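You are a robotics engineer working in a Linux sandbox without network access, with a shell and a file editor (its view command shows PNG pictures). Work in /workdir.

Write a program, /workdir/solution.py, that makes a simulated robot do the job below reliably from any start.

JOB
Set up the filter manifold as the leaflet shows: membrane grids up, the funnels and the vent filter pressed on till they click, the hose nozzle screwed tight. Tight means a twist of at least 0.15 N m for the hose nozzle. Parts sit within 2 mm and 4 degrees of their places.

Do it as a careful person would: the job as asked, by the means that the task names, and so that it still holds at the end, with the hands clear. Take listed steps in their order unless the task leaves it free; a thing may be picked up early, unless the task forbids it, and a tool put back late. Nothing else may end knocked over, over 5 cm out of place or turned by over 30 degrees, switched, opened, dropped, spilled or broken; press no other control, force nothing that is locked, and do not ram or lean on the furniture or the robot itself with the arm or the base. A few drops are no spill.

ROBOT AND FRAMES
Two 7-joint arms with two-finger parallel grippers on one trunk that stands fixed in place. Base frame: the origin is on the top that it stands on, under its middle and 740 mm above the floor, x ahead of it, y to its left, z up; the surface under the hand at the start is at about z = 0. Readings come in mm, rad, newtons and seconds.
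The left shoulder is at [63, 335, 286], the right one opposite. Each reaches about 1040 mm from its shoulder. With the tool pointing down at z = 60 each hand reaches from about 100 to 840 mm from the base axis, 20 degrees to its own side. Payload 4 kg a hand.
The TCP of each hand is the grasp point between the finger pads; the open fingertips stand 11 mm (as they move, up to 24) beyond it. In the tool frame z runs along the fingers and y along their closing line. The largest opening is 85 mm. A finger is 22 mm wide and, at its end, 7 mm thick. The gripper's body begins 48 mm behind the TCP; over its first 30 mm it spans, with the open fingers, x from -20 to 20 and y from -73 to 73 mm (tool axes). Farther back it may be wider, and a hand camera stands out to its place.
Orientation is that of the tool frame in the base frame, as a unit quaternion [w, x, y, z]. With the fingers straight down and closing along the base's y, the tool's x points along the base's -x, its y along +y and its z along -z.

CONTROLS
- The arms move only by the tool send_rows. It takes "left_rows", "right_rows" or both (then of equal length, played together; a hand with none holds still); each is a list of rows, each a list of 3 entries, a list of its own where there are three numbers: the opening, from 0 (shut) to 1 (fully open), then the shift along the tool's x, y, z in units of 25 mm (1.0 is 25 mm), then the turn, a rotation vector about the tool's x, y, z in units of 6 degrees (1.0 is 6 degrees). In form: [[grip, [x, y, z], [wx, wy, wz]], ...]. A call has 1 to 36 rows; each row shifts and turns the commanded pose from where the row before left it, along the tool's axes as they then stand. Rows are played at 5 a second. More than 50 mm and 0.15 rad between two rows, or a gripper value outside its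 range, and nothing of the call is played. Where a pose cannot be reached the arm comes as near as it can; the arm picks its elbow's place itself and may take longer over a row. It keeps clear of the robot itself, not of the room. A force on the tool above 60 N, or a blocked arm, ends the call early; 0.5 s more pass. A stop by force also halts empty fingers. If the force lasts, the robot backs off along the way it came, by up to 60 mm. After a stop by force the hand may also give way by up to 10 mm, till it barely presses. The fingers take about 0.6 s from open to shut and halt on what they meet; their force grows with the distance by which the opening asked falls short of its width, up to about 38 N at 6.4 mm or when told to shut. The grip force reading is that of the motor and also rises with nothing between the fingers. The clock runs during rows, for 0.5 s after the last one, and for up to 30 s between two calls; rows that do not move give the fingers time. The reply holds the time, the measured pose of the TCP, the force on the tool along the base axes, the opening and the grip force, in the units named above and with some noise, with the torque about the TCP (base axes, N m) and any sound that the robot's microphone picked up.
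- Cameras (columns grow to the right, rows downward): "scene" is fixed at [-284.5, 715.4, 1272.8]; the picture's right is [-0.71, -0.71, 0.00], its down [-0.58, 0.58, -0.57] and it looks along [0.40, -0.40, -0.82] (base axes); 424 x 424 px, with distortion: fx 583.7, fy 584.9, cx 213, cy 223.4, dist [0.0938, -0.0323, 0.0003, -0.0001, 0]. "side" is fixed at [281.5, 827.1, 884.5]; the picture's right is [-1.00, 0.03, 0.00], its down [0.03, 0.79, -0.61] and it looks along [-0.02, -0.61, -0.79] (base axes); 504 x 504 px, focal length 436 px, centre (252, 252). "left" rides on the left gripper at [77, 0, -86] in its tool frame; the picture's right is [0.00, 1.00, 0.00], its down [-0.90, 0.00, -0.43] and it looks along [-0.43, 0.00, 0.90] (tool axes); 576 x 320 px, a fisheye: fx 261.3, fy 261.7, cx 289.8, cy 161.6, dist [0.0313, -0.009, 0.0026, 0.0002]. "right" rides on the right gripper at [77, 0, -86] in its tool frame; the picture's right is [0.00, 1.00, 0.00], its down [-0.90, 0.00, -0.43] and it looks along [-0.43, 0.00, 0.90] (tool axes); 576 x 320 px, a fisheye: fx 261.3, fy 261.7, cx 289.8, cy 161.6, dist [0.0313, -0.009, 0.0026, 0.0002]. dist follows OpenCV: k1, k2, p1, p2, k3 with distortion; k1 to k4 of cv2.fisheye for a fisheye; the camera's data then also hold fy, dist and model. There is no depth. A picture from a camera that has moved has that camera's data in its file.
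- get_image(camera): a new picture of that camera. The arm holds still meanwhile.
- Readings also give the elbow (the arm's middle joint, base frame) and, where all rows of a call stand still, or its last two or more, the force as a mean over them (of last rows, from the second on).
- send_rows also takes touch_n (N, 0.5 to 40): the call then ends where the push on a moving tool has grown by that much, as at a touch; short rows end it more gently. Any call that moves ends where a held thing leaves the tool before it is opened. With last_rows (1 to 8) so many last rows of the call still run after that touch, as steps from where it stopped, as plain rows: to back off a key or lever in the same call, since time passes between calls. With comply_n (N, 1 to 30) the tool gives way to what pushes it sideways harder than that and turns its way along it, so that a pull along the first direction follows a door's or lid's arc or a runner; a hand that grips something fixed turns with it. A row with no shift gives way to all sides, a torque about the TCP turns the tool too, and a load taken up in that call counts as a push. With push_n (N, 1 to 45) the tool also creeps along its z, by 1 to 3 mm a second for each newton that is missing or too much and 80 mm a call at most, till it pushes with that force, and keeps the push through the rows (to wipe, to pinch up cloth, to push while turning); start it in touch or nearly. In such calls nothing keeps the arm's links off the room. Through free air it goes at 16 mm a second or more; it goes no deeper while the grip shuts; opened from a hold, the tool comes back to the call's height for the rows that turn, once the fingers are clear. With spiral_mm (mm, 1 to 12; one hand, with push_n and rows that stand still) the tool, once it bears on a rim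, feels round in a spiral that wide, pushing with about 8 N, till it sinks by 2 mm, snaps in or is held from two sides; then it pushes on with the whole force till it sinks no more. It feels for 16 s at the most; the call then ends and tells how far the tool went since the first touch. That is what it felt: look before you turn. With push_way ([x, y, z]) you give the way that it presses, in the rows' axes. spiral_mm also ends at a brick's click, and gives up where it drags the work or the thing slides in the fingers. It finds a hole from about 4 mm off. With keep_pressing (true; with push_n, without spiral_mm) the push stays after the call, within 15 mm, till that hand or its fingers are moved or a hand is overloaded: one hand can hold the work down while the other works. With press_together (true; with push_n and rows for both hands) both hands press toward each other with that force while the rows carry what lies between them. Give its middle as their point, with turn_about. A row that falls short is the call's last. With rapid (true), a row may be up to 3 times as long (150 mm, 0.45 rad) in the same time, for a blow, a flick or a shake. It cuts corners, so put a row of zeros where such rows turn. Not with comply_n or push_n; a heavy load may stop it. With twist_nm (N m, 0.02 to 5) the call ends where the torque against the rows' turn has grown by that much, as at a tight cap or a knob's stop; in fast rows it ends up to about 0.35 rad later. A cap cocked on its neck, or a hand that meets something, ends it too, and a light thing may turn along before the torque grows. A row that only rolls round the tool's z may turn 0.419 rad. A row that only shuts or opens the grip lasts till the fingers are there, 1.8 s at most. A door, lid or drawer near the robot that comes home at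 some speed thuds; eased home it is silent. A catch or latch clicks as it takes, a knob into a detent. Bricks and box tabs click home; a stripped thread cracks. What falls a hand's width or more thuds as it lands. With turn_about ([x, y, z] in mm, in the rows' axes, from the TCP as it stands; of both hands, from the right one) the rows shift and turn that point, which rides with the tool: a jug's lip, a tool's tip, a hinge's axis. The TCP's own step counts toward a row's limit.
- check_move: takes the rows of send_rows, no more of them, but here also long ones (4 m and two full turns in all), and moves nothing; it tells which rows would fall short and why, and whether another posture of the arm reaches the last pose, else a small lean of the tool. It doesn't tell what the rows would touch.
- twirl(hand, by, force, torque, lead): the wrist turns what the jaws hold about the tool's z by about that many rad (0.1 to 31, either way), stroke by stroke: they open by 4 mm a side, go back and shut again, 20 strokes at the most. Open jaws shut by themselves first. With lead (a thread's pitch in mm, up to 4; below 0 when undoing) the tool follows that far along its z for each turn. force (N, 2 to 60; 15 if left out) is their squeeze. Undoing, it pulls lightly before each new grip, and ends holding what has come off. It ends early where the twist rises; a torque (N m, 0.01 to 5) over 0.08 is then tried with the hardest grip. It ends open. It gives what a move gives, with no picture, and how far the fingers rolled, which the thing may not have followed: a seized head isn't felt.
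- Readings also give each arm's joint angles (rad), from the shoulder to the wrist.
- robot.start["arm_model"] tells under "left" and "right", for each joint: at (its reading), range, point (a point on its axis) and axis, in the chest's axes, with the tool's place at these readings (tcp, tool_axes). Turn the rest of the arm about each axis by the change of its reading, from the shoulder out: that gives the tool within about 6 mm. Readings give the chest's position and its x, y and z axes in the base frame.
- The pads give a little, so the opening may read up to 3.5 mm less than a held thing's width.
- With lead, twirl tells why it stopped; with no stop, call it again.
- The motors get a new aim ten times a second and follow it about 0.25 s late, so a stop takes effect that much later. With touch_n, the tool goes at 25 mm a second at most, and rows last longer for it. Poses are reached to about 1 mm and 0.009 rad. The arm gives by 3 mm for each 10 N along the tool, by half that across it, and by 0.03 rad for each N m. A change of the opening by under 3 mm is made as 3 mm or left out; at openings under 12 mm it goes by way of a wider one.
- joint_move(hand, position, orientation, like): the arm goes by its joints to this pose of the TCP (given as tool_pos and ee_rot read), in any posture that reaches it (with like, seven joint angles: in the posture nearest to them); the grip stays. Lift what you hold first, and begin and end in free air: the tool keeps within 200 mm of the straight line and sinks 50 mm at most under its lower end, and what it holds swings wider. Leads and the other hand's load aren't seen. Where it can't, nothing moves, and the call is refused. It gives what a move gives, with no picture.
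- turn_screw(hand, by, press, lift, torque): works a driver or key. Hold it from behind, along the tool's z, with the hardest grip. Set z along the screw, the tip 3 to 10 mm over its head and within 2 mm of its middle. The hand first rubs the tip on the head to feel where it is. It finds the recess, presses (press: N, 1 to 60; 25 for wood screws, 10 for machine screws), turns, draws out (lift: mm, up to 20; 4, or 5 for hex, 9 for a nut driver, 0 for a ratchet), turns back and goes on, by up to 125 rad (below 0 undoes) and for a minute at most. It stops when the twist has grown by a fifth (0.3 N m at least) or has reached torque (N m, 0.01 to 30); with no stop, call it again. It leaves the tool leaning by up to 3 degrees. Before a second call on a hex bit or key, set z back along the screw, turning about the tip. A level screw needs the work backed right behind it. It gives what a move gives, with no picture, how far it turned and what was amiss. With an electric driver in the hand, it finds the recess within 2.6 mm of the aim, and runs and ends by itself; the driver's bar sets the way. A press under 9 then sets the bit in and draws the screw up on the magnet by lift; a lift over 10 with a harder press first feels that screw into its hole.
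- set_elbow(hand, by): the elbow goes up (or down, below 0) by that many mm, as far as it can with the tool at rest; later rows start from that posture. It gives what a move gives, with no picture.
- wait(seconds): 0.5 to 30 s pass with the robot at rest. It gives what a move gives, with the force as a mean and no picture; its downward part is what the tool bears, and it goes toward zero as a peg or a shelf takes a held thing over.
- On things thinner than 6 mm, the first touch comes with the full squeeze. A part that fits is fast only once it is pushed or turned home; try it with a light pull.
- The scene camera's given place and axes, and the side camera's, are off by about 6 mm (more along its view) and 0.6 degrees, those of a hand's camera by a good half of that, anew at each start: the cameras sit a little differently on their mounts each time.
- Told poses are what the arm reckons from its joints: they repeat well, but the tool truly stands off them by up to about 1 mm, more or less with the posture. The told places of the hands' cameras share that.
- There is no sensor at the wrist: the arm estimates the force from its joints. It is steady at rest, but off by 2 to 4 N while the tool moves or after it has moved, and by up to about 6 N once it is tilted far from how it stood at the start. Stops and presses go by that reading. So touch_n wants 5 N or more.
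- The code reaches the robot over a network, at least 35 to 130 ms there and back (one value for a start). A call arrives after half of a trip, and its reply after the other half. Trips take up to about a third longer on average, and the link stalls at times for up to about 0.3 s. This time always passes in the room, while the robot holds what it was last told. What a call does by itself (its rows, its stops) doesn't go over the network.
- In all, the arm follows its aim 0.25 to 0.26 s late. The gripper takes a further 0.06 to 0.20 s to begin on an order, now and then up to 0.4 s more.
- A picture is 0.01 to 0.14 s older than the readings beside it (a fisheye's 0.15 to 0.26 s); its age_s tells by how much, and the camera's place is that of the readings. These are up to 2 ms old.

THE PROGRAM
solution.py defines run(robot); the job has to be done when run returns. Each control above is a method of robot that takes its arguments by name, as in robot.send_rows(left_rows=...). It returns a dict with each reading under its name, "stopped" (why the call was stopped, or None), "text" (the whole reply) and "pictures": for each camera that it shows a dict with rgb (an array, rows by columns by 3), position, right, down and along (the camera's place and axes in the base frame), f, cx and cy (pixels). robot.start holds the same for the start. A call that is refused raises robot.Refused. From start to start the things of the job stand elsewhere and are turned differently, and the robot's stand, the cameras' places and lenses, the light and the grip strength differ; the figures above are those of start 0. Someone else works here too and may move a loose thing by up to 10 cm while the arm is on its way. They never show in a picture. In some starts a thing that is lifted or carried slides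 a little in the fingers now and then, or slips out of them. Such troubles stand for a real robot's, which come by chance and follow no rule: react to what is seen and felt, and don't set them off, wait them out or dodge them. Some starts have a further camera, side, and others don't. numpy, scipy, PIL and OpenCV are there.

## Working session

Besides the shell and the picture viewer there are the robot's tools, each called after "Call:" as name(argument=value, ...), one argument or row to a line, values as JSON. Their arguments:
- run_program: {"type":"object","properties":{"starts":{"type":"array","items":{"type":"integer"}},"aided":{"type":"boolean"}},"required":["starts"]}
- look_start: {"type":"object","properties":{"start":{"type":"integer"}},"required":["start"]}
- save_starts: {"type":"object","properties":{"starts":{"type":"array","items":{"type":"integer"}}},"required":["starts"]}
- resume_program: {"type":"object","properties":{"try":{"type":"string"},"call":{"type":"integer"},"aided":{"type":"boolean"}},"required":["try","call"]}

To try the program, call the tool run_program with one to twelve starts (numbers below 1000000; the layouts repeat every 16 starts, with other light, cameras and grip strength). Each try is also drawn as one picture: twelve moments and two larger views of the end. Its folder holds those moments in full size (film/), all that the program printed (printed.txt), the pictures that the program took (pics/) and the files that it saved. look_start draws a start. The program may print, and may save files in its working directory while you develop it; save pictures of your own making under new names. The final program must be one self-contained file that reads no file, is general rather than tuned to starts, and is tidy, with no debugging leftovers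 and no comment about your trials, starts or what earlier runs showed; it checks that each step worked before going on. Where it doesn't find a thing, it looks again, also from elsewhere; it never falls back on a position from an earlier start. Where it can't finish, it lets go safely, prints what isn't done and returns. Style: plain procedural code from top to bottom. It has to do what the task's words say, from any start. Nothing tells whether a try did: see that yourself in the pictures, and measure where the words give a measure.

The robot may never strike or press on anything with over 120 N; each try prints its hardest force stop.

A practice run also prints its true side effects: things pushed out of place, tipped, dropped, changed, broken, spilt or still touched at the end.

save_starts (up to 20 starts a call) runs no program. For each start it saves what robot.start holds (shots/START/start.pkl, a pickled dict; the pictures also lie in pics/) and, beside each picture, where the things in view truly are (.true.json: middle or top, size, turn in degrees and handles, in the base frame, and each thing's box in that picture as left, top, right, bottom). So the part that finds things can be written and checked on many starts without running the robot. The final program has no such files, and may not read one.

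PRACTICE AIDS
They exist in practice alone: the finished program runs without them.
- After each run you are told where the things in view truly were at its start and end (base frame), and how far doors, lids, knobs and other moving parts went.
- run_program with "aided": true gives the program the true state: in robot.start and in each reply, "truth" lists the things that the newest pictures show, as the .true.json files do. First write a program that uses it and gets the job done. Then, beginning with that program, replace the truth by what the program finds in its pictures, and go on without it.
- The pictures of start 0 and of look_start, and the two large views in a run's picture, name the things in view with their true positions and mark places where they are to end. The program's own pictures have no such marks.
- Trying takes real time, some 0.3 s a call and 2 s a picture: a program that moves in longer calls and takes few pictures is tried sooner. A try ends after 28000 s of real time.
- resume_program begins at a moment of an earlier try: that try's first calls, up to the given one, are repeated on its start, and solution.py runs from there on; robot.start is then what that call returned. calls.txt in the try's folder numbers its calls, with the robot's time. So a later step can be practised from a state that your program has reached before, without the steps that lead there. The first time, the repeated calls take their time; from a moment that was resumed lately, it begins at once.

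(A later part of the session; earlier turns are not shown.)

Call:
run_program(
  starts=[71,72,73,74,75,76,77,78,79,80,81,82],
  aided=true,
)

```text
start 71: the program ran to its end; ended at 969 s after 568 calls; force stops 0; side effects: none; picture: runs/048_start71/film.png
truly, at the start (base frame, mm): steel manifold middle [217.0, 214.0, 51.0], turned -96.0 degrees; rubber bung middle [291.0, 514.0, 15.0], turned -85.0 degrees; rubber bung middle [112.0, 461.0, 15.0], turned -88.0 degrees; rubber bung middle [335.0, 604.0, 15.0], turned -73.0 degrees; filter base middle [358.0, 504.0, 28.0], turned -90.0 degrees; filter base middle [358.0, 439.0, 28.0], turned -90.0 degrees; filter base middle [359.0, 374.0, 28.0], turned -90.0 degrees; membrane disc middle [337.0, -90.0, 25.0], turned -87.0 degrees; membrane disc middle [341.0, -155.0, 25.0], turned -87.0 degrees; membrane disc middle [345.0, -220.0, 25.0], turned -87.0 degrees; filter funnel middle [127.0, -82.0, 34.0], turned -56.0 degrees; filter funnel middle [227.0, -158.0, 34.0], turned -85.0 degrees; filter funnel middle [127.0, -189.0, 34.0], turned -111.0 degrees; vent filter middle [253.0, 690.0, 28.0], turned -96.0 degrees; hose nozzle middle [330.0, -20.0, 21.0], turned -91.0 degrees; leaflet middle [579.0, 167.0, 133.0], turned -99.0 degrees
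truly, at the end (base frame, mm): steel manifold middle [218.0, 214.0, 51.0], turned -96.0 degrees; rubber bung middle [207.0, 114.0, 101.0], turned -85.0 degrees; rubber bung middle [217.0, 213.0, 101.0], turned -136.0 degrees; filter base middle [228.0, 314.0, 111.0], turned -166.0 degrees; filter base middle [217.0, 213.0, 111.0], turned 152.0 degrees; filter base middle [206.0, 114.0, 111.0], turned 61.0 degrees; membrane disc middle [227.0, 314.0, 134.0], turned -139.0 degrees; membrane disc middle [206.0, 114.0, 134.0], turned -163.0 degrees; membrane disc middle [217.0, 213.0, 134.0], turned -57.0 degrees; filter funnel middle [206.0, 114.0, 161.0], turned 35.0 degrees; filter funnel middle [217.0, 213.0, 161.0], turned -55.0 degrees; filter funnel middle [228.0, 314.0, 161.0], turned -168.0 degrees; vent filter middle [235.0, 378.0, 86.0], turned -52.0 degrees; hose nozzle middle [200.0, 50.0, 89.0], turned -62.0 degrees; vent block middle [252.0, 690.0, 9.0], turned -96.0 degrees; drying block middle [359.0, 439.0, 13.0], turned -90.0 degrees
calls 569 pics 57 cpu 35

start 72: the program ran to its end; ended at 962 s after 552 calls; force stops 0; side effects: none; picture: runs/048_start72/film.png
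truly, at the start (base frame, mm): steel manifold middle [236.0, 109.0, 51.0], turned -87.0 degrees; rubber bung middle [296.0, 379.0, 15.0], turned -75.0 degrees; rubber bung middle [174.0, 358.0, 15.0], turned -91.0 degrees; rubber bung middle [361.0, 479.0, 15.0], turned -73.0 degrees; filter base middle [361.0, 379.0, 28.0], turned -90.0 degrees; filter base middle [361.0, 314.0, 28.0], turned -90.0 degrees; filter base middle [361.0, 249.0, 28.0], turned -90.0 degrees; membrane disc middle [423.0, -143.0, 25.0], turned -70.0 degrees; membrane disc middle [445.0, -204.0, 25.0], turned -70.0 degrees; membrane disc middle [467.0, -266.0, 25.0], turned -70.0 degrees; filter funnel middle [227.0, -154.0, 34.0], turned -84.0 degrees; filter funnel middle [275.0, -248.0, 34.0], turned -60.0 degrees; filter funnel middle [191.0, -335.0, 34.0], turned -100.0 degrees; vent filter middle [247.0, 576.0, 28.0], turned -92.0 degrees; hose nozzle middle [363.0, -69.0, 21.0], turned -64.0 degrees; membrane rest middle [445.0, -204.0, 11.0], turned -70.0 degrees
truly, at the end (base frame, mm): steel manifold middle [235.0, 109.0, 51.0], turned -88.0 degrees; rubber bung middle [235.0, 109.0, 101.0], turned -74.0 degrees; rubber bung middle [231.0, 210.0, 101.0], turned 98.0 degrees; rubber bung middle [239.0, 9.0, 101.0], turned -106.0 degrees; filter base middle [235.0, 109.0, 111.0], turned -151.0 degrees; filter base middle [231.0, 210.0, 111.0], turned -135.0 degrees; filter base middle [239.0, 9.0, 111.0], turned -135.0 degrees; membrane disc middle [230.0, 210.0, 134.0], turned 71.0 degrees; membrane disc middle [238.0, 8.0, 134.0], turned -161.0 degrees; membrane disc middle [236.0, 109.0, 134.0], turned -71.0 degrees; filter funnel middle [239.0, 9.0, 161.0], turned 36.0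 degrees; filter funnel middle [235.0, 109.0, 161.0], turned 60.0 degrees; filter funnel middle [231.0, 210.0, 161.0], turned -101.0 degrees; vent filter middle [229.0, 274.0, 86.0], turned -161.0 degrees; hose nozzle middle [242.0, -56.0, 89.0], turned 26.0 degrees; vent block middle [247.0, 576.0, 9.0], turned -92.0 degrees
calls 553 pics 51 cpu 37

start 73: the program ran to its end; ended at 1272 s after 729 calls; force stops 0; side effects: none; picture: runs/048_start73/film.png
truly, at the start (base frame, mm): steel manifold middle [192.0, -135.0, 51.0], turned -96.0 degrees; rubber bung middle [74.0, 180.0, 15.0], turned -126.0 degrees; rubber bung middle [174.0, 163.0, 15.0], turned -74.0 degrees; filter base middle [315.0, 282.0, 28.0], turned -101.0 degrees; filter base middle [302.0, 218.0, 28.0], turned -101.0 degrees; filter base middle [290.0, 154.0, 28.0], turned -101.0 degrees; membrane disc middle [288.0, -445.0, 25.0], turned -99.0 degrees; membrane disc middle [277.0, -509.0, 25.0], turned -99.0 degrees; membrane disc middle [267.0, -573.0, 25.0], turned -99.0 degrees; filter funnel middle [74.0, -424.0, 34.0], turned -85.0 degrees; filter funnel middle [160.0, -476.0, 34.0], turned -96.0 degrees; filter funnel middle [130.0, -624.0, 34.0], turned -107.0 degrees; vent filter middle [202.0, 325.0, 28.0], turned -67.0 degrees; hose nozzle middle [306.0, -310.0, 21.0], turned -75.0 degrees; leaflet middle [482.0, -253.0, 133.0], turned -98.0 degrees; membrane rest middle [277.0, -509.0, 11.0], turned -99.0 degrees
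truly, at the end (base frame, mm): steel manifold middle [191.0, -135.0, 51.0], turned -96.0 degrees; rubber bung middle [201.0, -37.0, 101.0], turned -99.0 degrees; rubber bung middle [191.0, -136.0, 101.0], turned -153.0 degrees; rubber bung middle [181.0, -235.0, 101.0], turned -26.0 degrees; filter base middle [202.0, -37.0, 111.0], turned 139.0 degrees; filter base middle [191.0, -136.0, 111.0], turned -159.0 degrees; filter base middle [180.0, -235.0, 111.0], turned -5.0 degrees; membrane disc middle [180.0, -235.0, 134.0], turned 22.0 degrees; membrane disc middle [202.0, -37.0, 134.0], turned -100.0 degrees; membrane disc middle [191.0, -136.0, 134.0], turned 7.0 degrees; filter funnel middle [202.0, -37.0, 161.0], turned 122.0 degrees; filter funnel middle [191.0, -136.0, 161.0], turned -8.0 degrees; filter funnel middle [180.0, -235.0, 161.0], turned -62.0 degrees; vent filter middle [208.0, 29.0, 86.0], turned -174.0 degrees; hose nozzle middle [175.0, -300.0, 89.0], turned -164.0 degrees; membrane rest middle [277.0, -509.0, 11.0], turned -99.0 degrees
calls 730 pics 74 cpu 60

start 74: the program ran to its end; ended at 1212 s after 687 calls; force stops 0; side effects: none; picture: runs/048_start74/film.png
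truly, at the start (base frame, mm): steel manifold middle [217.0, 5.0, 51.0], turned -88.0 degrees; rubber bung middle [233.0, 267.0, 15.0], turned -67.0 degrees; rubber bung middle [195.0, 333.0, 15.0], turned -106.0 degrees; rubber bung middle [230.0, 392.0, 15.0], turned -90.0 degrees; filter base middle [325.0, 450.0, 28.0], turned -64.0 degrees; filter base middle [353.0, 391.0, 28.0], turned -64.0 degrees; filter base middle [381.0, 333.0, 28.0], turned -64.0 degrees; membrane disc middle [355.0, -292.0, 25.0], turned -76.0 degrees; membrane disc middle [371.0, -355.0, 25.0], turned -76.0 degrees; membrane disc middle [387.0, -418.0, 25.0], turned -76.0 degrees; filter funnel middle [348.0, -166.0, 34.0], turned -93.0 degrees; filter funnel middle [205.0, -258.0, 34.0], turned -99.0 degrees; filter funnel middle [179.0, -358.0, 34.0], turned -120.0 degrees; vent filter middle [217.0, 455.0, 28.0], turned -79.0 degrees; hose nozzle middle [396.0, -93.0, 21.0], turned -95.0 degrees; leaflet middle [555.0, -37.0, 133.0], turned -83.0 degrees
truly, at the end (base frame, mm): steel manifold middle [217.0, 5.0, 51.0], turned -88.0 degrees; rubber bung middle [220.0, -95.0, 101.0], turned -110.0 degrees; rubber bung middle [213.0, 104.0, 101.0], turned 136.0 degrees; rubber bung middle [217.0, 4.0, 101.0], turned -88.0 degrees; filter base middle [214.0, 104.0, 111.0], turned -68.0 degrees; filter base middle [220.0, -95.0, 111.0], turned -140.0 degrees; filter base middle [217.0, 3.0, 111.0], turned 160.0 degrees; membrane disc middle [214.0, 104.0, 134.0], turned -87.0 degrees; membrane disc middle [220.0, -96.0, 134.0], turned -146.0 degrees; membrane disc middle [217.0, 3.0, 134.0], turned -76.0 degrees; filter funnel middle [220.0, -95.0, 161.0], turned -94.0 degrees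; filter funnel middle [217.0, 3.0, 161.0], turned -144.0 degrees; filter funnel middle [214.0, 104.0, 161.0], turned 45.0 degrees; vent filter middle [210.0, 169.0, 86.0], turned 115.0 degrees; hose nozzle middle [223.0, -160.0, 89.0], turned -35.0 degrees; vent block middle [217.0, 455.0, 9.0], turned -79.0 degrees
calls 688 pics 66 cpu 55

start 75: the program ran to its end; ended at 1013 s after 573 calls; force stops 0; side effects: none; picture: runs/048_start75/film.png
truly, at the start (base frame, mm): steel manifold middle [230.0, -2.0, 51.0], turned -92.0 degrees; rubber bung middle [124.0, 228.0, 15.0], turned -96.0 degrees; rubber bung middle [173.0, 290.0, 15.0], turned -94.0 degrees; rubber bung middle [193.0, 370.0, 15.0], turned -85.0 degrees; filter base middle [327.0, 385.0, 28.0], turned -98.0 degrees; filter base middle [319.0, 320.0, 28.0], turned -98.0 degrees; filter base middle [310.0, 256.0, 28.0], turned -98.0 degrees; membrane disc middle [355.0, -285.0, 25.0], turned -89.0 degrees; membrane disc middle [356.0, -350.0, 25.0], turned -89.0 degrees; membrane disc middle [357.0, -415.0, 25.0], turned -89.0 degrees; filter funnel middle [265.0, -264.0, 34.0], turned -92.0 degrees; filter funnel middle [170.0, -293.0, 34.0], turned -75.0 degrees; filter funnel middle [224.0, -465.0, 34.0], turned -61.0 degrees; vent filter middle [125.0, 453.0, 28.0], turned -93.0 degrees; hose nozzle middle [359.0, -91.0, 21.0], turned -98.0 degrees; leaflet middle [555.0, -97.0, 133.0], turned -75.0 degrees
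truly, at the end (base frame, mm): steel manifold middle [230.0, -2.0, 51.0], turned -92.0 degrees; rubber bung middle [228.0, -102.0, 101.0], turned -62.0 degrees; rubber bung middle [230.0, -2.0, 101.0], turned -69.0 degrees; rubber bung middle [233.0, 99.0, 101.0], turned -163.0 degrees; filter base middle [228.0, -102.0, 111.0], turned 88.0 degrees; filter base middle [233.0, 99.0, 111.0], turned -82.0 degrees; filter base middle [230.0, -3.0, 111.0], turned 5.0 degrees; membrane disc middle [230.0, -3.0, 134.0], turned -89.0 degrees; membrane disc middle [227.0, -102.0, 134.0], turned -147.0 degrees; membrane disc middle [233.0, 100.0, 134.0], turned -89.0 degrees; filter funnel middle [228.0, -102.0, 161.0], turned 14.0 degrees; filter funnel middle [233.0, 99.0, 161.0], turned 135.0 degrees; filter funnel middle [230.0, -3.0, 161.0], turned 29.0 degrees; vent filter middle [235.0, 163.0, 86.0], turned 102.0 degrees; hose nozzle middle [225.0, -167.0, 89.0], turned -174.0 degrees; vent block middle [126.0, 453.0, 9.0], turned -93.0 degrees
calls 574 pics 51 cpu 37

start 76: the program ran to its end; ended at 1693 s after 978 calls; force stops 0; side effects: none; picture: runs/048_start76/film.png
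truly, at the start (base frame, mm): steel manifold middle [231.0, -199.0, 51.0], turned -87.0 degrees; rubber bung middle [358.0, -37.0, 15.0], turned -63.0 degrees; rubber bung middle [227.0, 109.0, 15.0], turned -73.0 degrees; rubber bung middle [127.0, 139.0, 15.0], turned -91.0 degrees; filter base middle [319.0, 236.0, 28.0], turned -54.0 degrees; filter base middle [357.0, 184.0, 28.0], turned -54.0 degrees; filter base middle [396.0, 132.0, 28.0], turned -54.0 degrees; membrane disc middle [381.0, -482.0, 25.0], turned -53.0 degrees; membrane disc middle [420.0, -533.0, 25.0], turned -53.0 degrees; membrane disc middle [459.0, -585.0, 25.0], turned -53.0 degrees; filter funnel middle [260.0, -467.0, 34.0], turned -104.0 degrees; filter funnel middle [137.0, -504.0, 34.0], turned -65.0 degrees; filter funnel middle [150.0, -644.0, 34.0], turned -101.0 degrees; vent filter middle [220.0, 297.0, 28.0], turned -108.0 degrees; hose nozzle middle [324.0, -320.0, 21.0], turned -81.0 degrees; membrane rest middle [420.0, -533.0, 11.0], turned -53.0 degrees
truly, at the end (base frame, mm): steel manifold middle [231.0, -199.0, 51.0], turned -87.0 degrees; rubber bung middle [230.0, -200.0, 101.0], turned -159.0 degrees; rubber bung middle [236.0, -300.0, 101.0], turned -55.0 degrees; rubber bung middle [226.0, -100.0, 101.0], turned -50.0 degrees; filter base middle [226.0, -101.0, 111.0], turned 172.0 degrees; filter base middle [230.0, -200.0, 111.0], turned 6.0 degrees; filter base middle [237.0, -300.0, 111.0], turned -97.0 degrees; membrane disc middle [236.0, -300.0, 134.0], turned 41.0 degrees; membrane disc middle [229.0, -200.0, 134.0], turned -24.0 degrees; membrane disc middle [226.0, -101.0, 134.0], turned -54.0 degrees; filter funnel middle [230.0, -200.0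, 161.0], turned -29.0 degrees; filter funnel middle [226.0, -101.0, 161.0], turned 24.0 degrees; filter funnel middle [237.0, -300.0, 161.0], turned -12.0 degrees; vent filter middle [222.0, -35.0, 86.0], turned 180.0 degrees; hose nozzle middle [240.0, -364.0, 89.0], turned -95.0 degrees; membrane rest middle [420.0, -533.0, 11.0], turned -53.0 degrees
calls 972 pics 96 cpu 100

start 77: the program ran to its end; ended at 1015 s after 564 calls; force stops 0; side effects: none; picture: runs/048_start77/film.png
truly, at the start (base frame, mm): steel manifold middle [259.0, 212.0, 51.0], turned -95.0 degrees; rubber bung middle [258.0, 469.0, 15.0], turned -117.0 degrees; rubber bung middle [123.0, 439.0, 15.0], turned -104.0 degrees; rubber bung middle [185.0, 603.0, 15.0], turned -96.0 degrees; filter base middle [328.0, 649.0, 28.0], turned -72.0 degrees; filter base middle [348.0, 588.0, 28.0], turned -72.0 degrees; filter base middle [368.0, 526.0, 28.0], turned -72.0 degrees; membrane disc middle [388.0, -59.0, 25.0], turned -100.0 degrees; membrane disc middle [376.0, -123.0, 25.0], turned -100.0 degrees; membrane disc middle [365.0, -187.0, 25.0], turned -100.0 degrees; filter funnel middle [109.0, -8.0, 34.0], turned -81.0 degrees; filter funnel middle [160.0, -112.0, 34.0], turned -88.0 degrees; filter funnel middle [296.0, -272.0, 34.0], turned -71.0 degrees; vent filter middle [97.0, 669.0, 28.0], turned -107.0 degrees; hose nozzle middle [408.0, 138.0, 21.0], turned -82.0 degrees; leaflet middle [568.0, 139.0, 133.0], turned -87.0 degrees
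truly, at the end (base frame, mm): steel manifold middle [260.0, 211.0, 51.0], turned -94.0 degrees; rubber bung middle [252.0, 112.0, 101.0], turned -165.0 degrees; rubber bung middle [260.0, 211.0, 101.0], turned -119.0 degrees; rubber bung middle [268.0, 311.0, 101.0], turned -13.0 degrees; filter base middle [268.0, 311.0, 111.0], turned -58.0 degrees; filter base middle [252.0, 112.0, 111.0], turned -132.0 degrees; filter base middle [260.0, 210.0, 111.0], turned -28.0 degrees; membrane disc middle [260.0, 210.0, 134.0], turned 154.0 degrees; membrane disc middle [252.0, 112.0, 134.0], turned -160.0 degrees; membrane disc middle [268.0, 311.0, 134.0], turned -159.0 degrees; filter funnel middle [260.0, 210.0, 161.0], turned -35.0 degrees; filter funnel middle [252.0, 112.0, 161.0], turned -88.0 degrees; filter funnel middle [268.0, 311.0, 161.0], turned -60.0 degrees; vent filter middle [272.0, 376.0, 86.0], turned -62.0 degrees; hose nozzle middle [247.0, 47.0, 89.0], turned -156.0 degrees; vent block middle [97.0, 668.0, 9.0], turned -107.0 degrees
calls 565 pics 59 cpu 43

start 78: the program ran to its end; ended at 983 s after 569 calls; force stops 0; side effects: none; picture: runs/048_start78/film.png
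truly, at the start (base frame, mm): steel manifold middle [252.0, 98.0, 51.0], turned -87.0 degrees; rubber bung middle [364.0, 285.0, 15.0], turned -128.0 degrees; rubber bung middle [202.0, 401.0, 15.0], turned -98.0 degrees; rubber bung middle [259.0, 532.0, 15.0], turned -94.0 degrees; filter base middle [388.0, 544.0, 28.0], turned -109.0 degrees; filter base middle [367.0, 482.0, 28.0], turned -109.0 degrees; filter base middle [347.0, 421.0, 28.0], turned -109.0 degrees; membrane disc middle [364.0, -188.0, 25.0], turned -97.0 degrees; membrane disc middle [357.0, -252.0, 25.0], turned -97.0 degrees; membrane disc middle [349.0, -317.0, 25.0], turned -97.0 degrees; filter funnel middle [106.0, -28.0, 34.0], turned -122.0 degrees; filter funnel middle [117.0, -197.0, 34.0], turned -126.0 degrees; filter funnel middle [175.0, -310.0, 34.0], turned -54.0 degrees; vent filter middle [155.0, 479.0, 28.0], turned -58.0 degrees; hose nozzle middle [362.0, -79.0, 21.0], turned -97.0 degrees; leaflet middle [570.0, 37.0, 133.0], turned -106.0 degrees
truly, at the end (base frame, mm): steel manifold middle [252.0, 98.0, 51.0], turned -87.0 degrees; rubber bung middle [257.0, -2.0, 101.0], turned -127.0 degrees; rubber bung middle [246.0, 197.0, 101.0], turned 114.0 degrees; rubber bung middle [252.0, 98.0, 101.0], turned -95.0 degrees; filter base middle [252.0, 98.0, 111.0], turned 86.0 degrees; filter base middle [245.0, 197.0, 111.0], turned -139.0 degrees; filter base middle [257.0, -2.0, 111.0], turned 56.0 degrees; membrane disc middle [253.0, 98.0, 134.0], turned -113.0 degrees; membrane disc middle [257.0, -2.0, 134.0], turned -157.0 degrees; membrane disc middle [245.0, 197.0, 134.0], turned -21.0 degrees; filter funnel middle [252.0, 98.0, 161.0], turned 134.0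 degrees; filter funnel middle [257.0, -2.0, 161.0], turned -140.0 degrees; filter funnel middle [245.0, 197.0, 161.0], turned -54.0 degrees; vent filter middle [242.0, 262.0, 86.0], turned -178.0 degrees; hose nozzle middle [262.0, -67.0, 89.0], turned 23.0 degrees; vent block middle [155.0, 479.0, 9.0], turned -58.0 degrees
calls 570 pics 51 cpu 37

start 79: the program ran to its end; ended at 1099 s after 629 calls; force stops 0; side effects: none; picture: runs/048_start79/film.png
truly, at the start (base frame, mm): steel manifold middle [207.0, 111.0, 51.0], turned -84.0 degrees; rubber bung middle [260.0, 361.0, 15.0], turned -78.0 degrees; rubber bung middle [284.0, 458.0, 15.0], turned -67.0 degrees; rubber bung middle [282.0, 538.0, 15.0], turned -53.0 degrees; filter base middle [372.0, 476.0, 28.0], turned -92.0 degrees; filter base middle [370.0, 411.0, 28.0], turned -92.0 degrees; filter base middle [367.0, 346.0, 28.0], turned -92.0 degrees; membrane disc middle [464.0, -183.0, 25.0], turned -125.0 degrees; membrane disc middle [427.0, -237.0, 25.0], turned -125.0 degrees; membrane disc middle [390.0, -290.0, 25.0], turned -125.0 degrees; filter funnel middle [271.0, -160.0, 34.0], turned -87.0 degrees; filter funnel middle [160.0, -204.0, 34.0], turned -56.0 degrees; filter funnel middle [205.0, -335.0, 34.0], turned -65.0 degrees; vent filter middle [130.0, 499.0, 28.0], turned -79.0 degrees; hose nozzle middle [397.0, -30.0, 21.0], turned -85.0 degrees; leaflet middle [552.0, 169.0, 133.0], turned -85.0 degrees
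truly, at the end (base frame, mm): steel manifold middle [206.0, 110.0, 51.0], turned -84.0 degrees; rubber bung middle [196.0, 209.0, 101.0], turned -156.0 degrees; rubber bung middle [207.0, 110.0, 101.0], turned -100.0 degrees; rubber bung middle [217.0, 11.0, 101.0], turned -82.0 degrees; filter base middle [197.0, 209.0, 111.0], turned -139.0 degrees; filter base middle [217.0, 11.0, 111.0], turned 57.0 degrees; filter base middle [207.0, 110.0, 111.0], turned 133.0 degrees; membrane disc middle [196.0, 209.0, 134.0], turned -36.0 degrees; membrane disc middle [207.0, 110.0, 134.0], turned -155.0 degrees; membrane disc middle [217.0, 11.0, 134.0], turned -154.0 degrees; filter funnel middle [217.0, 11.0, 161.0], turned -87.0 degrees; filter funnel middle [207.0, 110.0, 161.0], turned 170.0 degrees; filter funnel middle [197.0, 209.0, 161.0], turned -94.0 degrees; vent filter middle [188.0, 274.0, 86.0], turned -169.0 degrees; hose nozzle middle [225.0, -54.0, 89.0], turned 34.0 degrees; vent block middle [129.0, 499.0, 9.0], turned -79.0 degrees
calls 630 pics 57 cpu 42

start 80: the program ran to its end; ended at 1227 s after 642 calls; force stops 0; side effects: none; picture: runs/048_start80/film.png
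truly, at the start (base frame, mm): steel manifold middle [212.0, 106.0, 51.0], turned -93.0 degrees; rubber bung middle [181.0, 366.0, 15.0], turned -91.0 degrees; rubber bung middle [202.0, 434.0, 15.0], turned -68.0 degrees; rubber bung middle [270.0, 481.0, 15.0], turned -84.0 degrees; filter base middle [402.0, 492.0, 28.0], turned -53.0 degrees; filter base middle [441.0, 440.0, 28.0], turned -53.0 degrees; filter base middle [480.0, 388.0, 28.0], turned -53.0 degrees; membrane disc middle [353.0, -172.0, 25.0], turned -91.0 degrees; membrane disc middle [352.0, -237.0, 25.0], turned -91.0 degrees; membrane disc middle [350.0, -302.0, 25.0], turned -91.0 degrees; filter funnel middle [160.0, -166.0, 34.0], turned -100.0 degrees; filter funnel middle [152.0, -256.0, 34.0], turned -108.0 degrees; filter funnel middle [252.0, -345.0, 34.0], turned -59.0 degrees; vent filter middle [254.0, 607.0, 28.0], turned -58.0 degrees; hose nozzle middle [352.0, -100.0, 21.0], turned -120.0 degrees; drying block middle [441.0, 440.0, 13.0], turned -53.0 degrees
truly, at the end (base frame, mm): steel manifold middle [212.0, 106.0, 51.0], turned -93.0 degrees; rubber bung middle [216.0, 206.0, 101.0], turned -77.0 degrees; rubber bung middle [212.0, 106.0, 101.0], turned -99.0 degrees; rubber bung middle [206.0, 6.0, 101.0], turned -112.0 degrees; filter base middle [206.0, 6.0, 111.0], turned -126.0 degrees; filter base middle [216.0, 206.0, 111.0], turned -83.0 degrees; membrane disc middle [213.0, 106.0, 134.0], turned -91.0 degrees; membrane disc middle [206.0, 5.0, 134.0], turned -150.0 degrees; membrane disc middle [216.0, 206.0, 134.0], turned 44.0 degrees; filter funnel middle [206.0, 6.0, 161.0], turned 35.0 degrees; filter funnel middle [216.0, 206.0, 161.0], turned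 170.0 degrees; filter funnel middle [213.0, 106.0, 161.0], turned 91.0 degrees; vent filter middle [220.0, 271.0, 86.0], turned -116.0 degrees; hose nozzle middle [203.0, -59.0, 89.0], turned -75.0 degrees; vent block middle [254.0, 607.0, 9.0], turned -58.0 degrees
calls 641 pics 59 cpu 78

start 81: the program ran to its end; ended at 1029 s after 566 calls; force stops 0; side effects: none; picture: runs/048_start81/film.png
truly, at the start (base frame, mm): steel manifold middle [217.0, -86.0, 51.0], turned -86.0 degrees; rubber bung middle [115.0, 148.0, 15.0], turned -57.0 degrees; rubber bung middle [183.0, 218.0, 15.0], turned -80.0 degrees; rubber bung middle [124.0, 226.0, 15.0], turned -93.0 degrees; filter base middle [307.0, 355.0, 28.0], turned -81.0 degrees; filter base middle [317.0, 291.0, 28.0], turned -81.0 degrees; filter base middle [327.0, 227.0, 28.0], turned -81.0 degrees; membrane disc middle [353.0, -373.0, 25.0], turned -105.0 degrees; membrane disc middle [337.0, -436.0, 25.0], turned -105.0 degrees; membrane disc middle [320.0, -498.0, 25.0], turned -105.0 degrees; filter funnel middle [203.0, -366.0, 34.0], turned -76.0 degrees; filter funnel middle [203.0, -451.0, 34.0], turned -92.0 degrees; filter funnel middle [226.0, -558.0, 34.0], turned -76.0 degrees; vent filter middle [225.0, 351.0, 28.0], turned -90.0 degrees; hose nozzle middle [331.0, -251.0, 21.0], turned -63.0 degrees; membrane rest middle [337.0, -436.0, 11.0], turned -105.0 degrees
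truly, at the end (base frame, mm): steel manifold middle [217.0, -86.0, 51.0], turned -86.0 degrees; rubber bung middle [223.0, -186.0, 101.0], turned -8.0 degrees; rubber bung middle [217.0, -86.0, 101.0], turned -75.0 degrees; rubber bung middle [212.0, 13.0, 101.0], turned -12.0 degrees; filter base middle [212.0, 13.0, 111.0], turned -81.0 degrees; filter base middle [216.0, -86.0, 111.0], turned -139.0 degrees; filter base middle [222.0, -186.0, 111.0], turned -102.0 degrees; membrane disc middle [212.0, 13.0, 134.0], turned 166.0 degrees; membrane disc middle [223.0, -186.0, 134.0], turned 127.0 degrees; membrane disc middle [216.0, -87.0, 134.0], turned -103.0 degrees; filter funnel middle [212.0, 13.0, 161.0], turned 71.0 degrees; filter funnel middle [216.0, -86.0, 161.0], turned -16.0 degrees; filter funnel middle [222.0, -186.0, 161.0], turned 45.0 degrees; vent filter middle [207.0, 79.0, 86.0], turned 151.0 degrees; hose nozzle middle [227.0, -251.0, 89.0], turned -64.0 degrees; membrane rest middle [337.0, -436.0, 11.0], turned -105.0 degrees
calls 567 pics 57 cpu 40

start 82: the program ran to its end; ended at 1073 s after 591 calls; force stops 0; side effects: none; picture: runs/048_start82/film.png
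truly, at the start (base frame, mm): steel manifold middle [250.0, 106.0, 51.0], turned -89.0 degrees; rubber bung middle [111.0, 261.0, 15.0], turned -89.0 degrees; rubber bung middle [145.0, 436.0, 15.0], turned -121.0 degrees; rubber bung middle [301.0, 411.0, 15.0], turned -121.0 degrees; filter base middle [371.0, 516.0, 28.0], turned -75.0 degrees; filter base middle [388.0, 454.0, 28.0], turned -75.0 degrees; filter base middle [405.0, 391.0, 28.0], turned -75.0 degrees; membrane disc middle [398.0, -186.0, 25.0], turned -79.0 degrees; membrane disc middle [410.0, -250.0, 25.0], turned -79.0 degrees; membrane disc middle [423.0, -314.0, 25.0], turned -79.0 degrees; filter funnel middle [146.0, -62.0, 34.0], turned -77.0 degrees; filter funnel middle [115.0, -149.0, 34.0], turned -71.0 degrees; filter funnel middle [213.0, -229.0, 34.0], turned -59.0 degrees; vent filter middle [266.0, 566.0, 28.0], turned -66.0 degrees; hose nozzle middle [397.0, -83.0, 21.0], turned -106.0 degrees; leaflet middle [572.0, 112.0, 133.0], turned -81.0 degrees
truly, at the end (base frame, mm): steel manifold middle [249.0, 106.0, 51.0], turned -89.0 degrees; rubber bung middle [248.0, 206.0, 101.0], turned -83.0 degrees; rubber bung middle [249.0, 107.0, 101.0], turned -156.0 degrees; rubber bung middle [249.0, 6.0, 101.0], turned -143.0 degrees; filter base middle [248.0, 206.0, 111.0], turned -30.0 degrees; filter base middle [250.0, 107.0, 111.0], turned -135.0 degrees; filter base middle [249.0, 6.0, 111.0], turned 60.0 degrees; membrane disc middle [250.0, 107.0, 134.0], turned -78.0 degrees; membrane disc middle [249.0, 5.0, 134.0], turned -155.0 degrees; membrane disc middle [247.0, 206.0, 134.0], turned 72.0 degrees; filter funnel middle [249.0, 6.0, 161.0], turned -2.0 degrees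; filter funnel middle [250.0, 107.0, 161.0], turned -41.0 degrees; filter funnel middle [248.0, 206.0, 161.0], turned -13.0 degrees; vent filter middle [247.0, 271.0, 86.0], turned -126.0 degrees; hose nozzle middle [251.0, -59.0, 89.0], turned 20.0 degrees; vent block middle [267.0, 566.0, 9.0], turned -66.0 degrees
calls 592 pics 57 cpu 44
```

```bash
cd /workdir/dev; for s in 73 74 76 80; do echo == $s; cat ../runs/048_start$s/printed.txt; grep -E "SLIP|NOT|PUT DOWN|FREE|DRAW|REFUSED|TRAVEL|CARRY|LINE UP|examine|likely|screwed|MANIFOLD|spiral|None" ../runs/048_start$s/said.txt | cut -c1-190; done
```

```text
== 73
calls 730 pics 74 cpu 60
 232   screwed 120000101010000000000000123
 255   PUT DOWN [325.0 0.00 0.00] True 0.00
 273   examine vent filter [325.0 0.00 20.0] [325.4 -0.34 45.4] [-0.02 -0.01 -1.00] 0.90 err [0.00 -0.50 -0.10] tilt 179 0
 295   MANIFOLD AGAIN [190.0 -135.0 84.2] [191.9 -136.0 84.4]
 373   examine vent filter [207.9 28.0 85.0] [207.7 28.3 108.2] [-0.00 0.04 -1.00] 0.82 err [-0.30 0.20 -1.3] tilt 178 180
 687   spiral [3.3 -1.1 0.67 -0.64 0.36 0.98] [-1.00 1.4 2.5] False
== 74
calls 688 pics 66 cpu 55
 233   screwed 100001000000001000100000123
 276   NOT PICKED None None [0.09 -0.20 -0.64 -0.08 -0.40 -0.20] [-95 -54 -154 77 -30 47 25]
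 292   examine bung [233.3 267.0 14.5] [232.7 267.5 0.49] [0.02 -0.00 1.00] 0.85 err [0.00 0.50 0.50] tilt 1 0
 367   PUT DOWN [325.0 0.00 0.00] True 0.93
 385   examine bung [325.0 0.00 20.0] [326.5 -4.8 -1.3] [0.00 0.02 1.00] 0.89 err [-0.40 -1.6 -1.3] tilt 1 0
 549   examine membrane [214.3 103.6 134.0] [213.5 102.8 130.7] [0.04 0.14 0.99] 0.87 err [0.60 -1.8 -0.30] tilt 8 0
== 76
calls 972 pics 96 cpu 100
 237   screwed 000001200000000000000100123
 261   PUT DOWN [220.0 296.0 5.0] True 0.65
 278   examine vent filter [220.0 296.0 25.0] [218.8 297.2 50.2] [-0.01 -0.01 -1.00] 0.87 err [-1.4 -0.00 -0.30] tilt 179 0
 300   MANIFOLD AGAIN [228.0 -199.0 93.4] [231.1 -200.2 93.0]
 313   REFUSED joint_move it found no way there; nothing moved [64 33 -26 52 16 83 -8]
 384   examine vent filter [222.7 -35.1 85.0] [222.1 -36.2 108.5] [-0.01 0.03 -1.00] 0.85 err [-0.00 -1.5 -1.0] tilt 178 180
 430   spiral [-4.7 5.1 -1.8 -0.80 1.3 -0.01] [2.7 -0.40 -2.3] False
 473   SLIP [222.8 -35.6 106.8]
 481   examine vent filter [221.5 -34.9 85.0] [197.9 -54.9 47.4] [0.20 0.04 0.98] 0.00 err [150.4 -4.9 52.5] tilt 12 49
 492   likely 4 [50.0 -48.0 17.0] 0.55 err [169.5 14.1 90.5] tilt 0 49
 499   examine vent filter [50.0 -48.0 17.4] [57.1 -34.7 1.8] [-0.25 -0.70 0.66] 0.84 err [-0.60 -1.5 -0.30] tilt 49 49
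 499 vent filter 165 None t 854.7
 499   FREE UP None
 499   DRAW left [57.8 -55.0 35.7 -34.8 -30.0 0.00] [-45.0 -77.9 0.00] 37.1
 510   drawn [45.7 75.7 -0.63 -0.30 0.05 -0.63] [3.6 2.8 1.2] None
 518   examine vent filter [5.8 -125.9 18.1] [1.4 -141.3 32.0] [0.26 0.71 -0.66] 0.85 err [0.20 -1.5 0.20] tilt 131 49
 556   spiral [2.7 -4.3 0.76 0.50 -0.43 0.06] [-0.10 1.6 2.0] False
 596   examine vent filter [220.9 -34.3 85.0] [221.6 -34.6 108.2] [0.01 0.01 -1.00] 0.82 err [-1.1 -0.40 -1.3] tilt 179 180
 605   REFUSED joint_move it found no way there; nothing moved [9 6 -58 90 5 86 58]
 605   REFUSED joint_move it found no way there; nothing moved [9 6 -58 90 5 86 58]
 605   REFUSED joint_move it found no way there; nothing moved [9 6 -58 90 5 86 58]
 605   REFUSED joint_move it found no way there; nothing moved [9 6 -58 90 5 86 58]
 605   REFUSED joint_move it found no way there; nothing moved [9 6 -58 90 5 86 58]
 605   REFUSED joint_move it found no way there; nothing moved [9 6 -58 90 5 86 58]
 609   PUT DOWN [325.0 50.0 0.00] False 0.00
 627   examine vent filter [325.0 50.0 20.0] [324.9 50.4 44.2] [-0.01 -0.01 -1.00] 0.89 err [-0.30 0.10 -1.3] tilt 179 180
 822   spiral [0.12 -0.25 0.09 0.39 0.06 -0.53] [-0.10 2.1 0.70] False
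 959   spiral [4.1 2.6 1.0 0.13 -0.15 0.01] [1.0 0.00 1.9] False
== 80
calls 641 pics 59 cpu 78
 279   screwed 100012012000000000012340120120123
 508   spiral [2.1 -0.09 0.39 -0.46 -0.46 0.40] [0.40 -0.50 -1.6] False
 571   SLIP [198.5 -101.2 276.9]
 582   likely 90 [52.0 -220.0 28.0] 0.39 [116.0 -198.0 28.0] 0.35 [364.0 -170.0 28.0] 0.31 [352.0 -282.0 28.0] 0.29 err [-7.5 -107.2 149.9] tilt 0 0
 588   examine funnel [52.0 -220.0 27.8] [23.2 -238.6 29.8] [0.89 0.46 -0.02] 0.43 err [-0.50 0.90 1.0] tilt 91 89
 612   REFUSED joint_move it found no way there; nothing moved [-10 -15 -19 133 -89 55 -109]
 612   REFUSED joint_move it found no way there; nothing moved [-10 -15 -19 133 -89 55 -109]
```

```bash
cd /workdir/dev && sed -n '/screwed/,/ bung -100/p' ../runs/048_start73/said.txt | cut -c1-190; echo; sed -n '/screwed/,/ bung -100/p' ../runs/048_start76/said.txt | cut -c1-190
```

```text
 232   screwed 120000101010000000000000123
 234 vent filter 165 direct right 16.0 [200.0 318.8 45.5 90.0 16.0 -0.00] 2.3 t 411.6
 238   sight vent filter [202.3 324.6 5.0] [2.3 0.63 0.00] 0.82 err [0.30 -0.40 -0.50] tilt 0 0
 241   shut 35.5 38.4 [0.60 -0.70 1.5]
 242   carry 125
 245   hold [-4.9 0.14 -1.9] [13.0 0.15 5.4] 0.78 0.80 35.5 err [0.40 -0.10 -0.40] tilt 14 1
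 245   carry 100
 249   hold [4.9 -0.67 1.5] [-12.4 1.1 -5.2] 0.82 0.91 35.5 err [-0.20 -0.50 0.50] tilt 14 14
 249   carry 100
 252   hold [-4.9 0.24 -1.4] [12.0 -0.34 5.0] 0.79 0.79 35.5 err [-0.40 0.10 -0.30] tilt 13 1
 252   carry 100
 255   hold [4.8 -0.06 1.7] [-12.0 0.49 -5.0] 0.79 0.89 35.5 err [-0.70 -0.30 0.60] tilt 13 13
 255   PUT DOWN [325.0 0.00 0.00] True 0.00
 264   lowered [0.24 -0.55 0.26 0.04 0.07 -0.09] [2.8 -0.10 0.90] True False
 273   examine vent filter [325.0 0.00 20.0] [325.4 -0.34 45.4] [-0.02 -0.01 -1.00] 0.90 err [0.00 -0.50 -0.10] tilt 179 0
 295   MANIFOLD AGAIN [190.0 -135.0 84.2] [191.9 -136.0 84.4]
 295 vent filter 165 pass left 180.0 0.00 [325.0 -0.51 39.4 -0.00 -0.00 -0.00] 0.00 t 520.9
 300   sight vent filter [326.0 -1.1 45.0] [0.97 -0.63 0.03] 0.87 err [1.0 -1.1 -0.50] tilt 180 0
 306   shut 35.5 38.3 [-0.10 0.40 -0.70]
 314   hold [-2.4 -0.28 4.2] [-0.57 -0.63 -0.00] 0.41 0.74 34.8 err [-0.20 -1.7 -0.00] tilt 91 90
 317   taken 36.0 [-0.40 1.3 2.9] 35.5
 321   carry 100
 324   hold [-0.48 -0.13 1.8] [-0.13 -0.98 0.01] 0.66 0.69 34.8 err [-0.90 -0.30 -0.30] tilt 1 179
 324   support socket [-0.24 -0.21 0.00] 0.82
 332   lowered [-0.40 0.60 -0.38 -0.10 0.25 -0.13] [0.30 -0.60 0.50] True False
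 346   pressed 14 36.9 False
 352   lowered [-0.50 -0.30 16.3 -0.00 -0.00 -0.00] [-0.10 -0.30 2.8] True False
 365   pressed 13 35.8 False
 373   examine vent filter [207.9 28.0 85.0] [207.7 28.3 108.2] [-0.00 0.04 -1.00] 0.82 err [-0.30 0.20 -1.3] tilt 178 180
 373 vent filter 165 pass left 180.0 0.00 [207.7 28.5 102.6 -74.0 -2.3 0.62] 0.15 t 652.1
 378   sight vent filter [208.7 27.6 108.2] [1.0 -0.69 -0.01] 0.87 err [0.70 -0.50 -1.3] tilt 178 180
 381   shut 35.3 39.3 [0.10 1.1 0.80]
 389   hold [-1.2 0.13 1.7] [1.6 -1.5 -0.04] 0.71 0.75 34.8 err [0.20 -2.2 0.30] tilt 90 89
 393   taken 37.7 [-1.1 2.0 4.2] 34.8
 397   carry 100
 400   hold [-8.9 0.33 2.6] [21.0 -0.58 3.8] 0.65 0.68 35.3 err [0.00 -0.50 -1.6] tilt 22 1
 400   carry 100
 403   hold [7.8 -0.31 0.18] [-21.1 -0.36 -3.8] 0.61 0.76 35.3 err [-0.10 -1.1 -0.40] tilt 22 23
 403   carry 100
 406   hold [-0.23 0.43 0.01] [0.19 -0.05 -0.00] 0.78 0.73 35.3 err [-0.00 -0.80 -0.40] tilt 0 1
 406   support socket [-0.38 0.35 0.00] 0.81
 414   lowered [-0.37 -0.33 0.23 0.10 -0.16 -0.16] [-0.70 -0.60 1.5] True False
 418   pressed 4 10.5 True
 422 bung -100 direct right -16.0 [178.9 162.7 42.9 -15.0 -16.0 -0.00] 1.9 t 755.6

 237   screwed 000001200000000000000100123
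 239 vent filter 165 direct right 8.0 [219.4 293.6 44.7 75.0 8.0 -0.00] 1.5 t 416.9
 243   sight vent filter [219.0 296.4 5.0] [-1.0 0.38 -0.01] 0.85 err [-1.0 -0.60 -0.50] tilt 0 0
 247   shut 35.7 41.6 [0.80 1.3 -0.30]
 248   carry 125
 251   hold [-5.3 -0.18 -0.26] [13.7 -0.04 3.8] 0.79 0.81 35.7 err [-1.2 0.30 -1.5] tilt 14 2
 251   carry 100
 254   hold [5.5 -0.11 0.47] [-14.0 1.2 -3.8] 0.85 0.87 35.7 err [0.00 -0.10 -0.50] tilt 15 15
 254   carry 100
 257   hold [-6.6 -0.47 -1.2] [15.6 -0.66 4.5] 0.74 0.79 35.7 err [-1.2 -0.80 -0.60] tilt 16 1
 257   carry 100
 261   hold [6.5 0.30 1.6] [-15.7 0.69 -4.5] 0.85 0.88 35.7 err [-0.40 0.20 -0.90] tilt 16 16
 261   PUT DOWN [220.0 296.0 5.0] True 0.65
 270   lowered [-0.82 0.57 -0.50 0.01 -0.38 -0.17] [0.30 -1.0 1.9] True False
 278   examine vent filter [220.0 296.0 25.0] [218.8 297.2 50.2] [-0.01 -0.01 -1.00] 0.87 err [-1.4 -0.00 -0.30] tilt 179 0
 300   MANIFOLD AGAIN [228.0 -199.0 93.4] [231.1 -200.2 93.0]
 300 vent filter 165 pass right 195.0 0.00 [217.4 291.7 49.4 75.7 14.5 0.30] 3.0 t 525.6
 303   sight vent filter [218.9 297.0 50.1] [0.08 -0.14 -0.03] 0.87 err [-1.3 -0.10 -0.40] tilt 179 0
 311   shut 34.8 39.9 [-0.40 -0.50 0.50]
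 313   REFUSED joint_move it found no way there; nothing moved [64 33 -26 52 16 83 -8]
 313   swing refused [340.2 -19.0 420.3 -165.2 -59.2 -77.3]
 320   hold [0.24 -0.20 -0.69] [-2.3 -0.45 -0.66] 0.65 0.70 34.8 err [0.40 -0.70 0.70] tilt 82 96
 324   taken 37.5 [0.40 0.10 -1.3] 34.8
 328   carry 100
 331   hold [-1.4 -1.4 1.7] [1.7 -0.27 0.03] 0.62 0.67 35.1 err [0.70 0.30 -1.2] tilt 2 177
 331   support socket [0.27 0.39 -0.00] 0.81
 339   lowered [0.37 0.10 -1.4 0.37 -0.07 0.02] [-0.20 -1.2 -0.30] True False
 355   pressed 16 35.7 False
 361   lowered [0.10 0.90 20.9 -0.09 -0.07 -0.09] [0.40 -2.1 0.60] True False
 376   pressed 15 36.8 False
 384   examine vent filter [222.7 -35.1 85.0] [222.1 -36.2 108.5] [-0.01 0.03 -1.00] 0.85 err [-0.00 -1.5 -1.0] tilt 178 180
 384 vent filter 165 pass left 180.0 0.00 [222.1 -36.1 102.9 -63.0 -1.8 0.48] 0.12 t 659.0
 387   sight vent filter [222.2 -36.2 108.5] [0.10 0.03 -0.01] 0.86 err [0.10 -1.5 -1.0] tilt 178 180
 394   shut 35.7 41.4 [2.7 -0.80 -2.8]
 402   hold [-1.9 -0.50 2.3] [1.6 -0.57 -0.03] 0.66 0.74 35.7 err [0.60 -2.8 0.20] tilt 89 88
 410   taken 37.2 [0.30 0.90 5.0] 35.1
 414   carry 100
 417   hold [-11.6 -1.0 5.6] [21.8 0.18 4.3] 0.59 0.71 35.7 err [-2.6 -1.9 -3.9] tilt 22 2
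 417   carry 100
 420   hold [0.50 0.20 0.09] [-0.42 -0.16 -0.17] 0.71 0.70 35.7 err [-1.3 -0.30 -5.0] tilt 0 24
 420   support socket [-1.2 0.19 0.00] 0.83
 428   lowered [-0.22 0.14 8.5 -0.13 -0.07 0.13] [-2.0 -2.0 4.6] True False
 429   lowered [0.18 0.54 8.5 -0.10 -0.11 -0.04] [0.60 1.7 0.00] True False
 430   spiral [-4.7 5.1 -1.8 -0.80 1.3 -0.01] [2.7 -0.40 -2.3] False
 446   pressed 16 37.4 False
 452   lowered [0.60 -1.1 19.1 -0.00 -0.00 -0.00] [1.6 -0.40 3.0] True False
 472   pressed 19 35.4 False
 473   SLIP [222.8 -35.6 106.8]
 481   examine vent filter [221.5 -34.9 85.0] [197.9 -54.9 47.4] [0.20 0.04 0.98] 0.00 err [150.4 -4.9 52.5] tilt 12 49
 492   likely 4 [50.0 -48.0 17.0] 0.55 err [169.5 14.1 90.5] tilt 0 49
 499   examine vent filter [50.0 -48.0 17.4] [57.1 -34.7 1.8] [-0.25 -0.70 0.66] 0.84 err [-0.60 -1.5 -0.30] tilt 49 49
 499 vent filter 165 None t 854.7
 499   FREE UP None
 499   DRAW left [57.8 -55.0 35.7 -34.8 -30.0 0.00] [-45.0 -77.9 0.00] 37.1
 509   pinched [0.08 -1.3 -0.53 -0.09 0.14 -0.43] 31.5 [1.7 -1.3 0.90]
 510   drawn [45.7 75.7 -0.63 -0.30 0.05 -0.63] [3.6 2.8 1.2] None
 518   examine vent filter [5.8 -125.9 18.1] [1.4 -141.3 32.0] [0.26 0.71 -0.66] 0.85 err [0.20 -1.5 0.20] tilt 131 49
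 518 vent filter 165 pass left 225.0 0.00 [6.7 -126.8 34.0 -110.1 -3.7 -0.00] 0.74 t 893.0
 521   sight vent filter [0.93 -141.1 32.2] [-0.50 0.26 0.05] 0.92 err [0.20 -1.4 0.40] tilt 131 49
 526   shut 35.7 40.0 [2.1 0.00 -2.3]
 534   hold [-0.54 0.07 -0.28] [0.21 -0.16 0.20] 0.72 0.71 35.7 err [-0.30 -0.10 -0.70] tilt 72 108
 539   taken 36.3 [-1.2 -0.50 4.5] 35.1
 543   carry 100
 546   hold [-8.5 -0.26 1.3] [20.6 0.02 4.5] 0.68 0.74 35.1 err [-0.90 -0.60 -2.6] tilt 21 179
 546   carry 100
 549   hold [0.55 -0.13 0.08] [-0.35 -0.09 -0.15] 0.76 0.73 35.1 err [-1.0 0.80 -2.4] tilt 0 161
 549   support socket [-0.57 0.63 0.00] 0.84
 554   lowered [0.22 -0.73 10.9 0.03 -0.36 -0.21] [0.20 -1.2 0.20] True False
 555   lowered [0.32 -0.83 10.8 -0.08 0.04 0.05] [0.30 -0.50 0.50] True False
 556   spiral [2.7 -4.3 0.76 0.50 -0.43 0.06] [-0.10 1.6 2.0] False
 570   pressed 14 36.5 False
 576   lowered [-0.00 0.30 19.7 -0.00 -0.00 -0.00] [-0.60 -0.40 1.8] True False
 587   pressed 11 37.7 False
 596   examine vent filter [220.9 -34.3 85.0] [221.6 -34.6 108.2] [0.01 0.01 -1.00] 0.82 err [-1.1 -0.40 -1.3] tilt 179 180
 596 vent filter 165 pass right 180.0 0.00 [221.7 -34.6 102.6 124.1 0.00 -0.84] 0.00 t 1033.0
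 599   sight vent filter [221.4 -34.4 108.2] [-0.23 0.26 0.01] 0.85 err [-1.3 -0.20 -1.3] tilt 179 180
 603   shut 35.1 41.5 [0.90 -0.20 1.0]
 605   REFUSED joint_move it found no way there; nothing moved [9 6 -58 90 5 86 58]
 605   swing refused [340.0 -16.4 420.0 -180.0 -30.0 -90.0]
 605   REFUSED joint_move it found no way there; nothing moved [9 6 -58 90 5 86 58]
 605   swing refused [305.0 -16.4 420.0 -180.0 -30.0 -90.0]
 605   REFUSED joint_move it found no way there; nothing moved [9 6 -58 90 5 86 58]
 605   swing refused [280.0 -16.4 450.0 -180.0 -30.0 -90.0]
 605   REFUSED joint_move it found no way there; nothing moved [9 6 -58 90 5 86 58]
 605   swing refused [325.0 -16.4 460.0 -180.0 -30.0 -90.0]
 605   REFUSED joint_move it found no way there; nothing moved [9 6 -58 90 5 86 58]
 605   swing refused [370.0 -16.4 435.0 -180.0 -30.0 -90.0]
 605   REFUSED joint_move it found no way there; nothing moved [9 6 -58 90 5 86 58]
 605   swing refused [320.0 -16.4 395.0 -180.0 -30.0 -90.0]
 609   PUT DOWN [325.0 50.0 0.00] False 0.00
 618   lowered [0.35 0.01 -0.34 -0.11 0.04 -0.02] [-1.0 0.10 3.2] True False
 627   examine vent filter [325.0 50.0 20.0] [324.9 50.4 44.2] [-0.01 -0.01 -1.00] 0.89 err [-0.30 0.10 -1.3] tilt 179 180
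 627 vent filter 165 pass left 180.0 0.00 [324.7 50.1 39.4 -0.00 -0.00 -0.00] 0.00 t 1094.7
 632   sight vent filter [326.0 48.9 45.0] [1.3 -1.2 -0.03] 0.89 err [1.0 -1.1 -0.50] tilt 180 180
 640   shut 35.7 41.7 [1.5 -1.7 -2.3]
 648   hold [-0.94 0.61 3.8] [0.49 -0.20 -0.00] 0.54 0.72 35.7 err [-0.40 -3.8 -0.20] tilt 89 87
 656   taken 36.3 [-1.0 0.30 5.8] 34.8
 660   carry 100
 663   hold [-0.90 -0.66 4.4] [-1.5 0.01 0.04] 0.58 0.73 35.1 err [-1.0 -1.2 0.30] tilt 2 3
 663   support socket [0.32 -0.39 0.00] 0.82
 669   lowered [-0.00 -1.2 0.20 0.05 -0.04 0.02] [-1.2 -0.50 2.4] True False
 673   pressed 4 9.0 True
 677 bung -100 direct right -16.0 [232.9 106.7 42.9 -15.0 -16.0 -0.00] 1.5 t 1194.2
```

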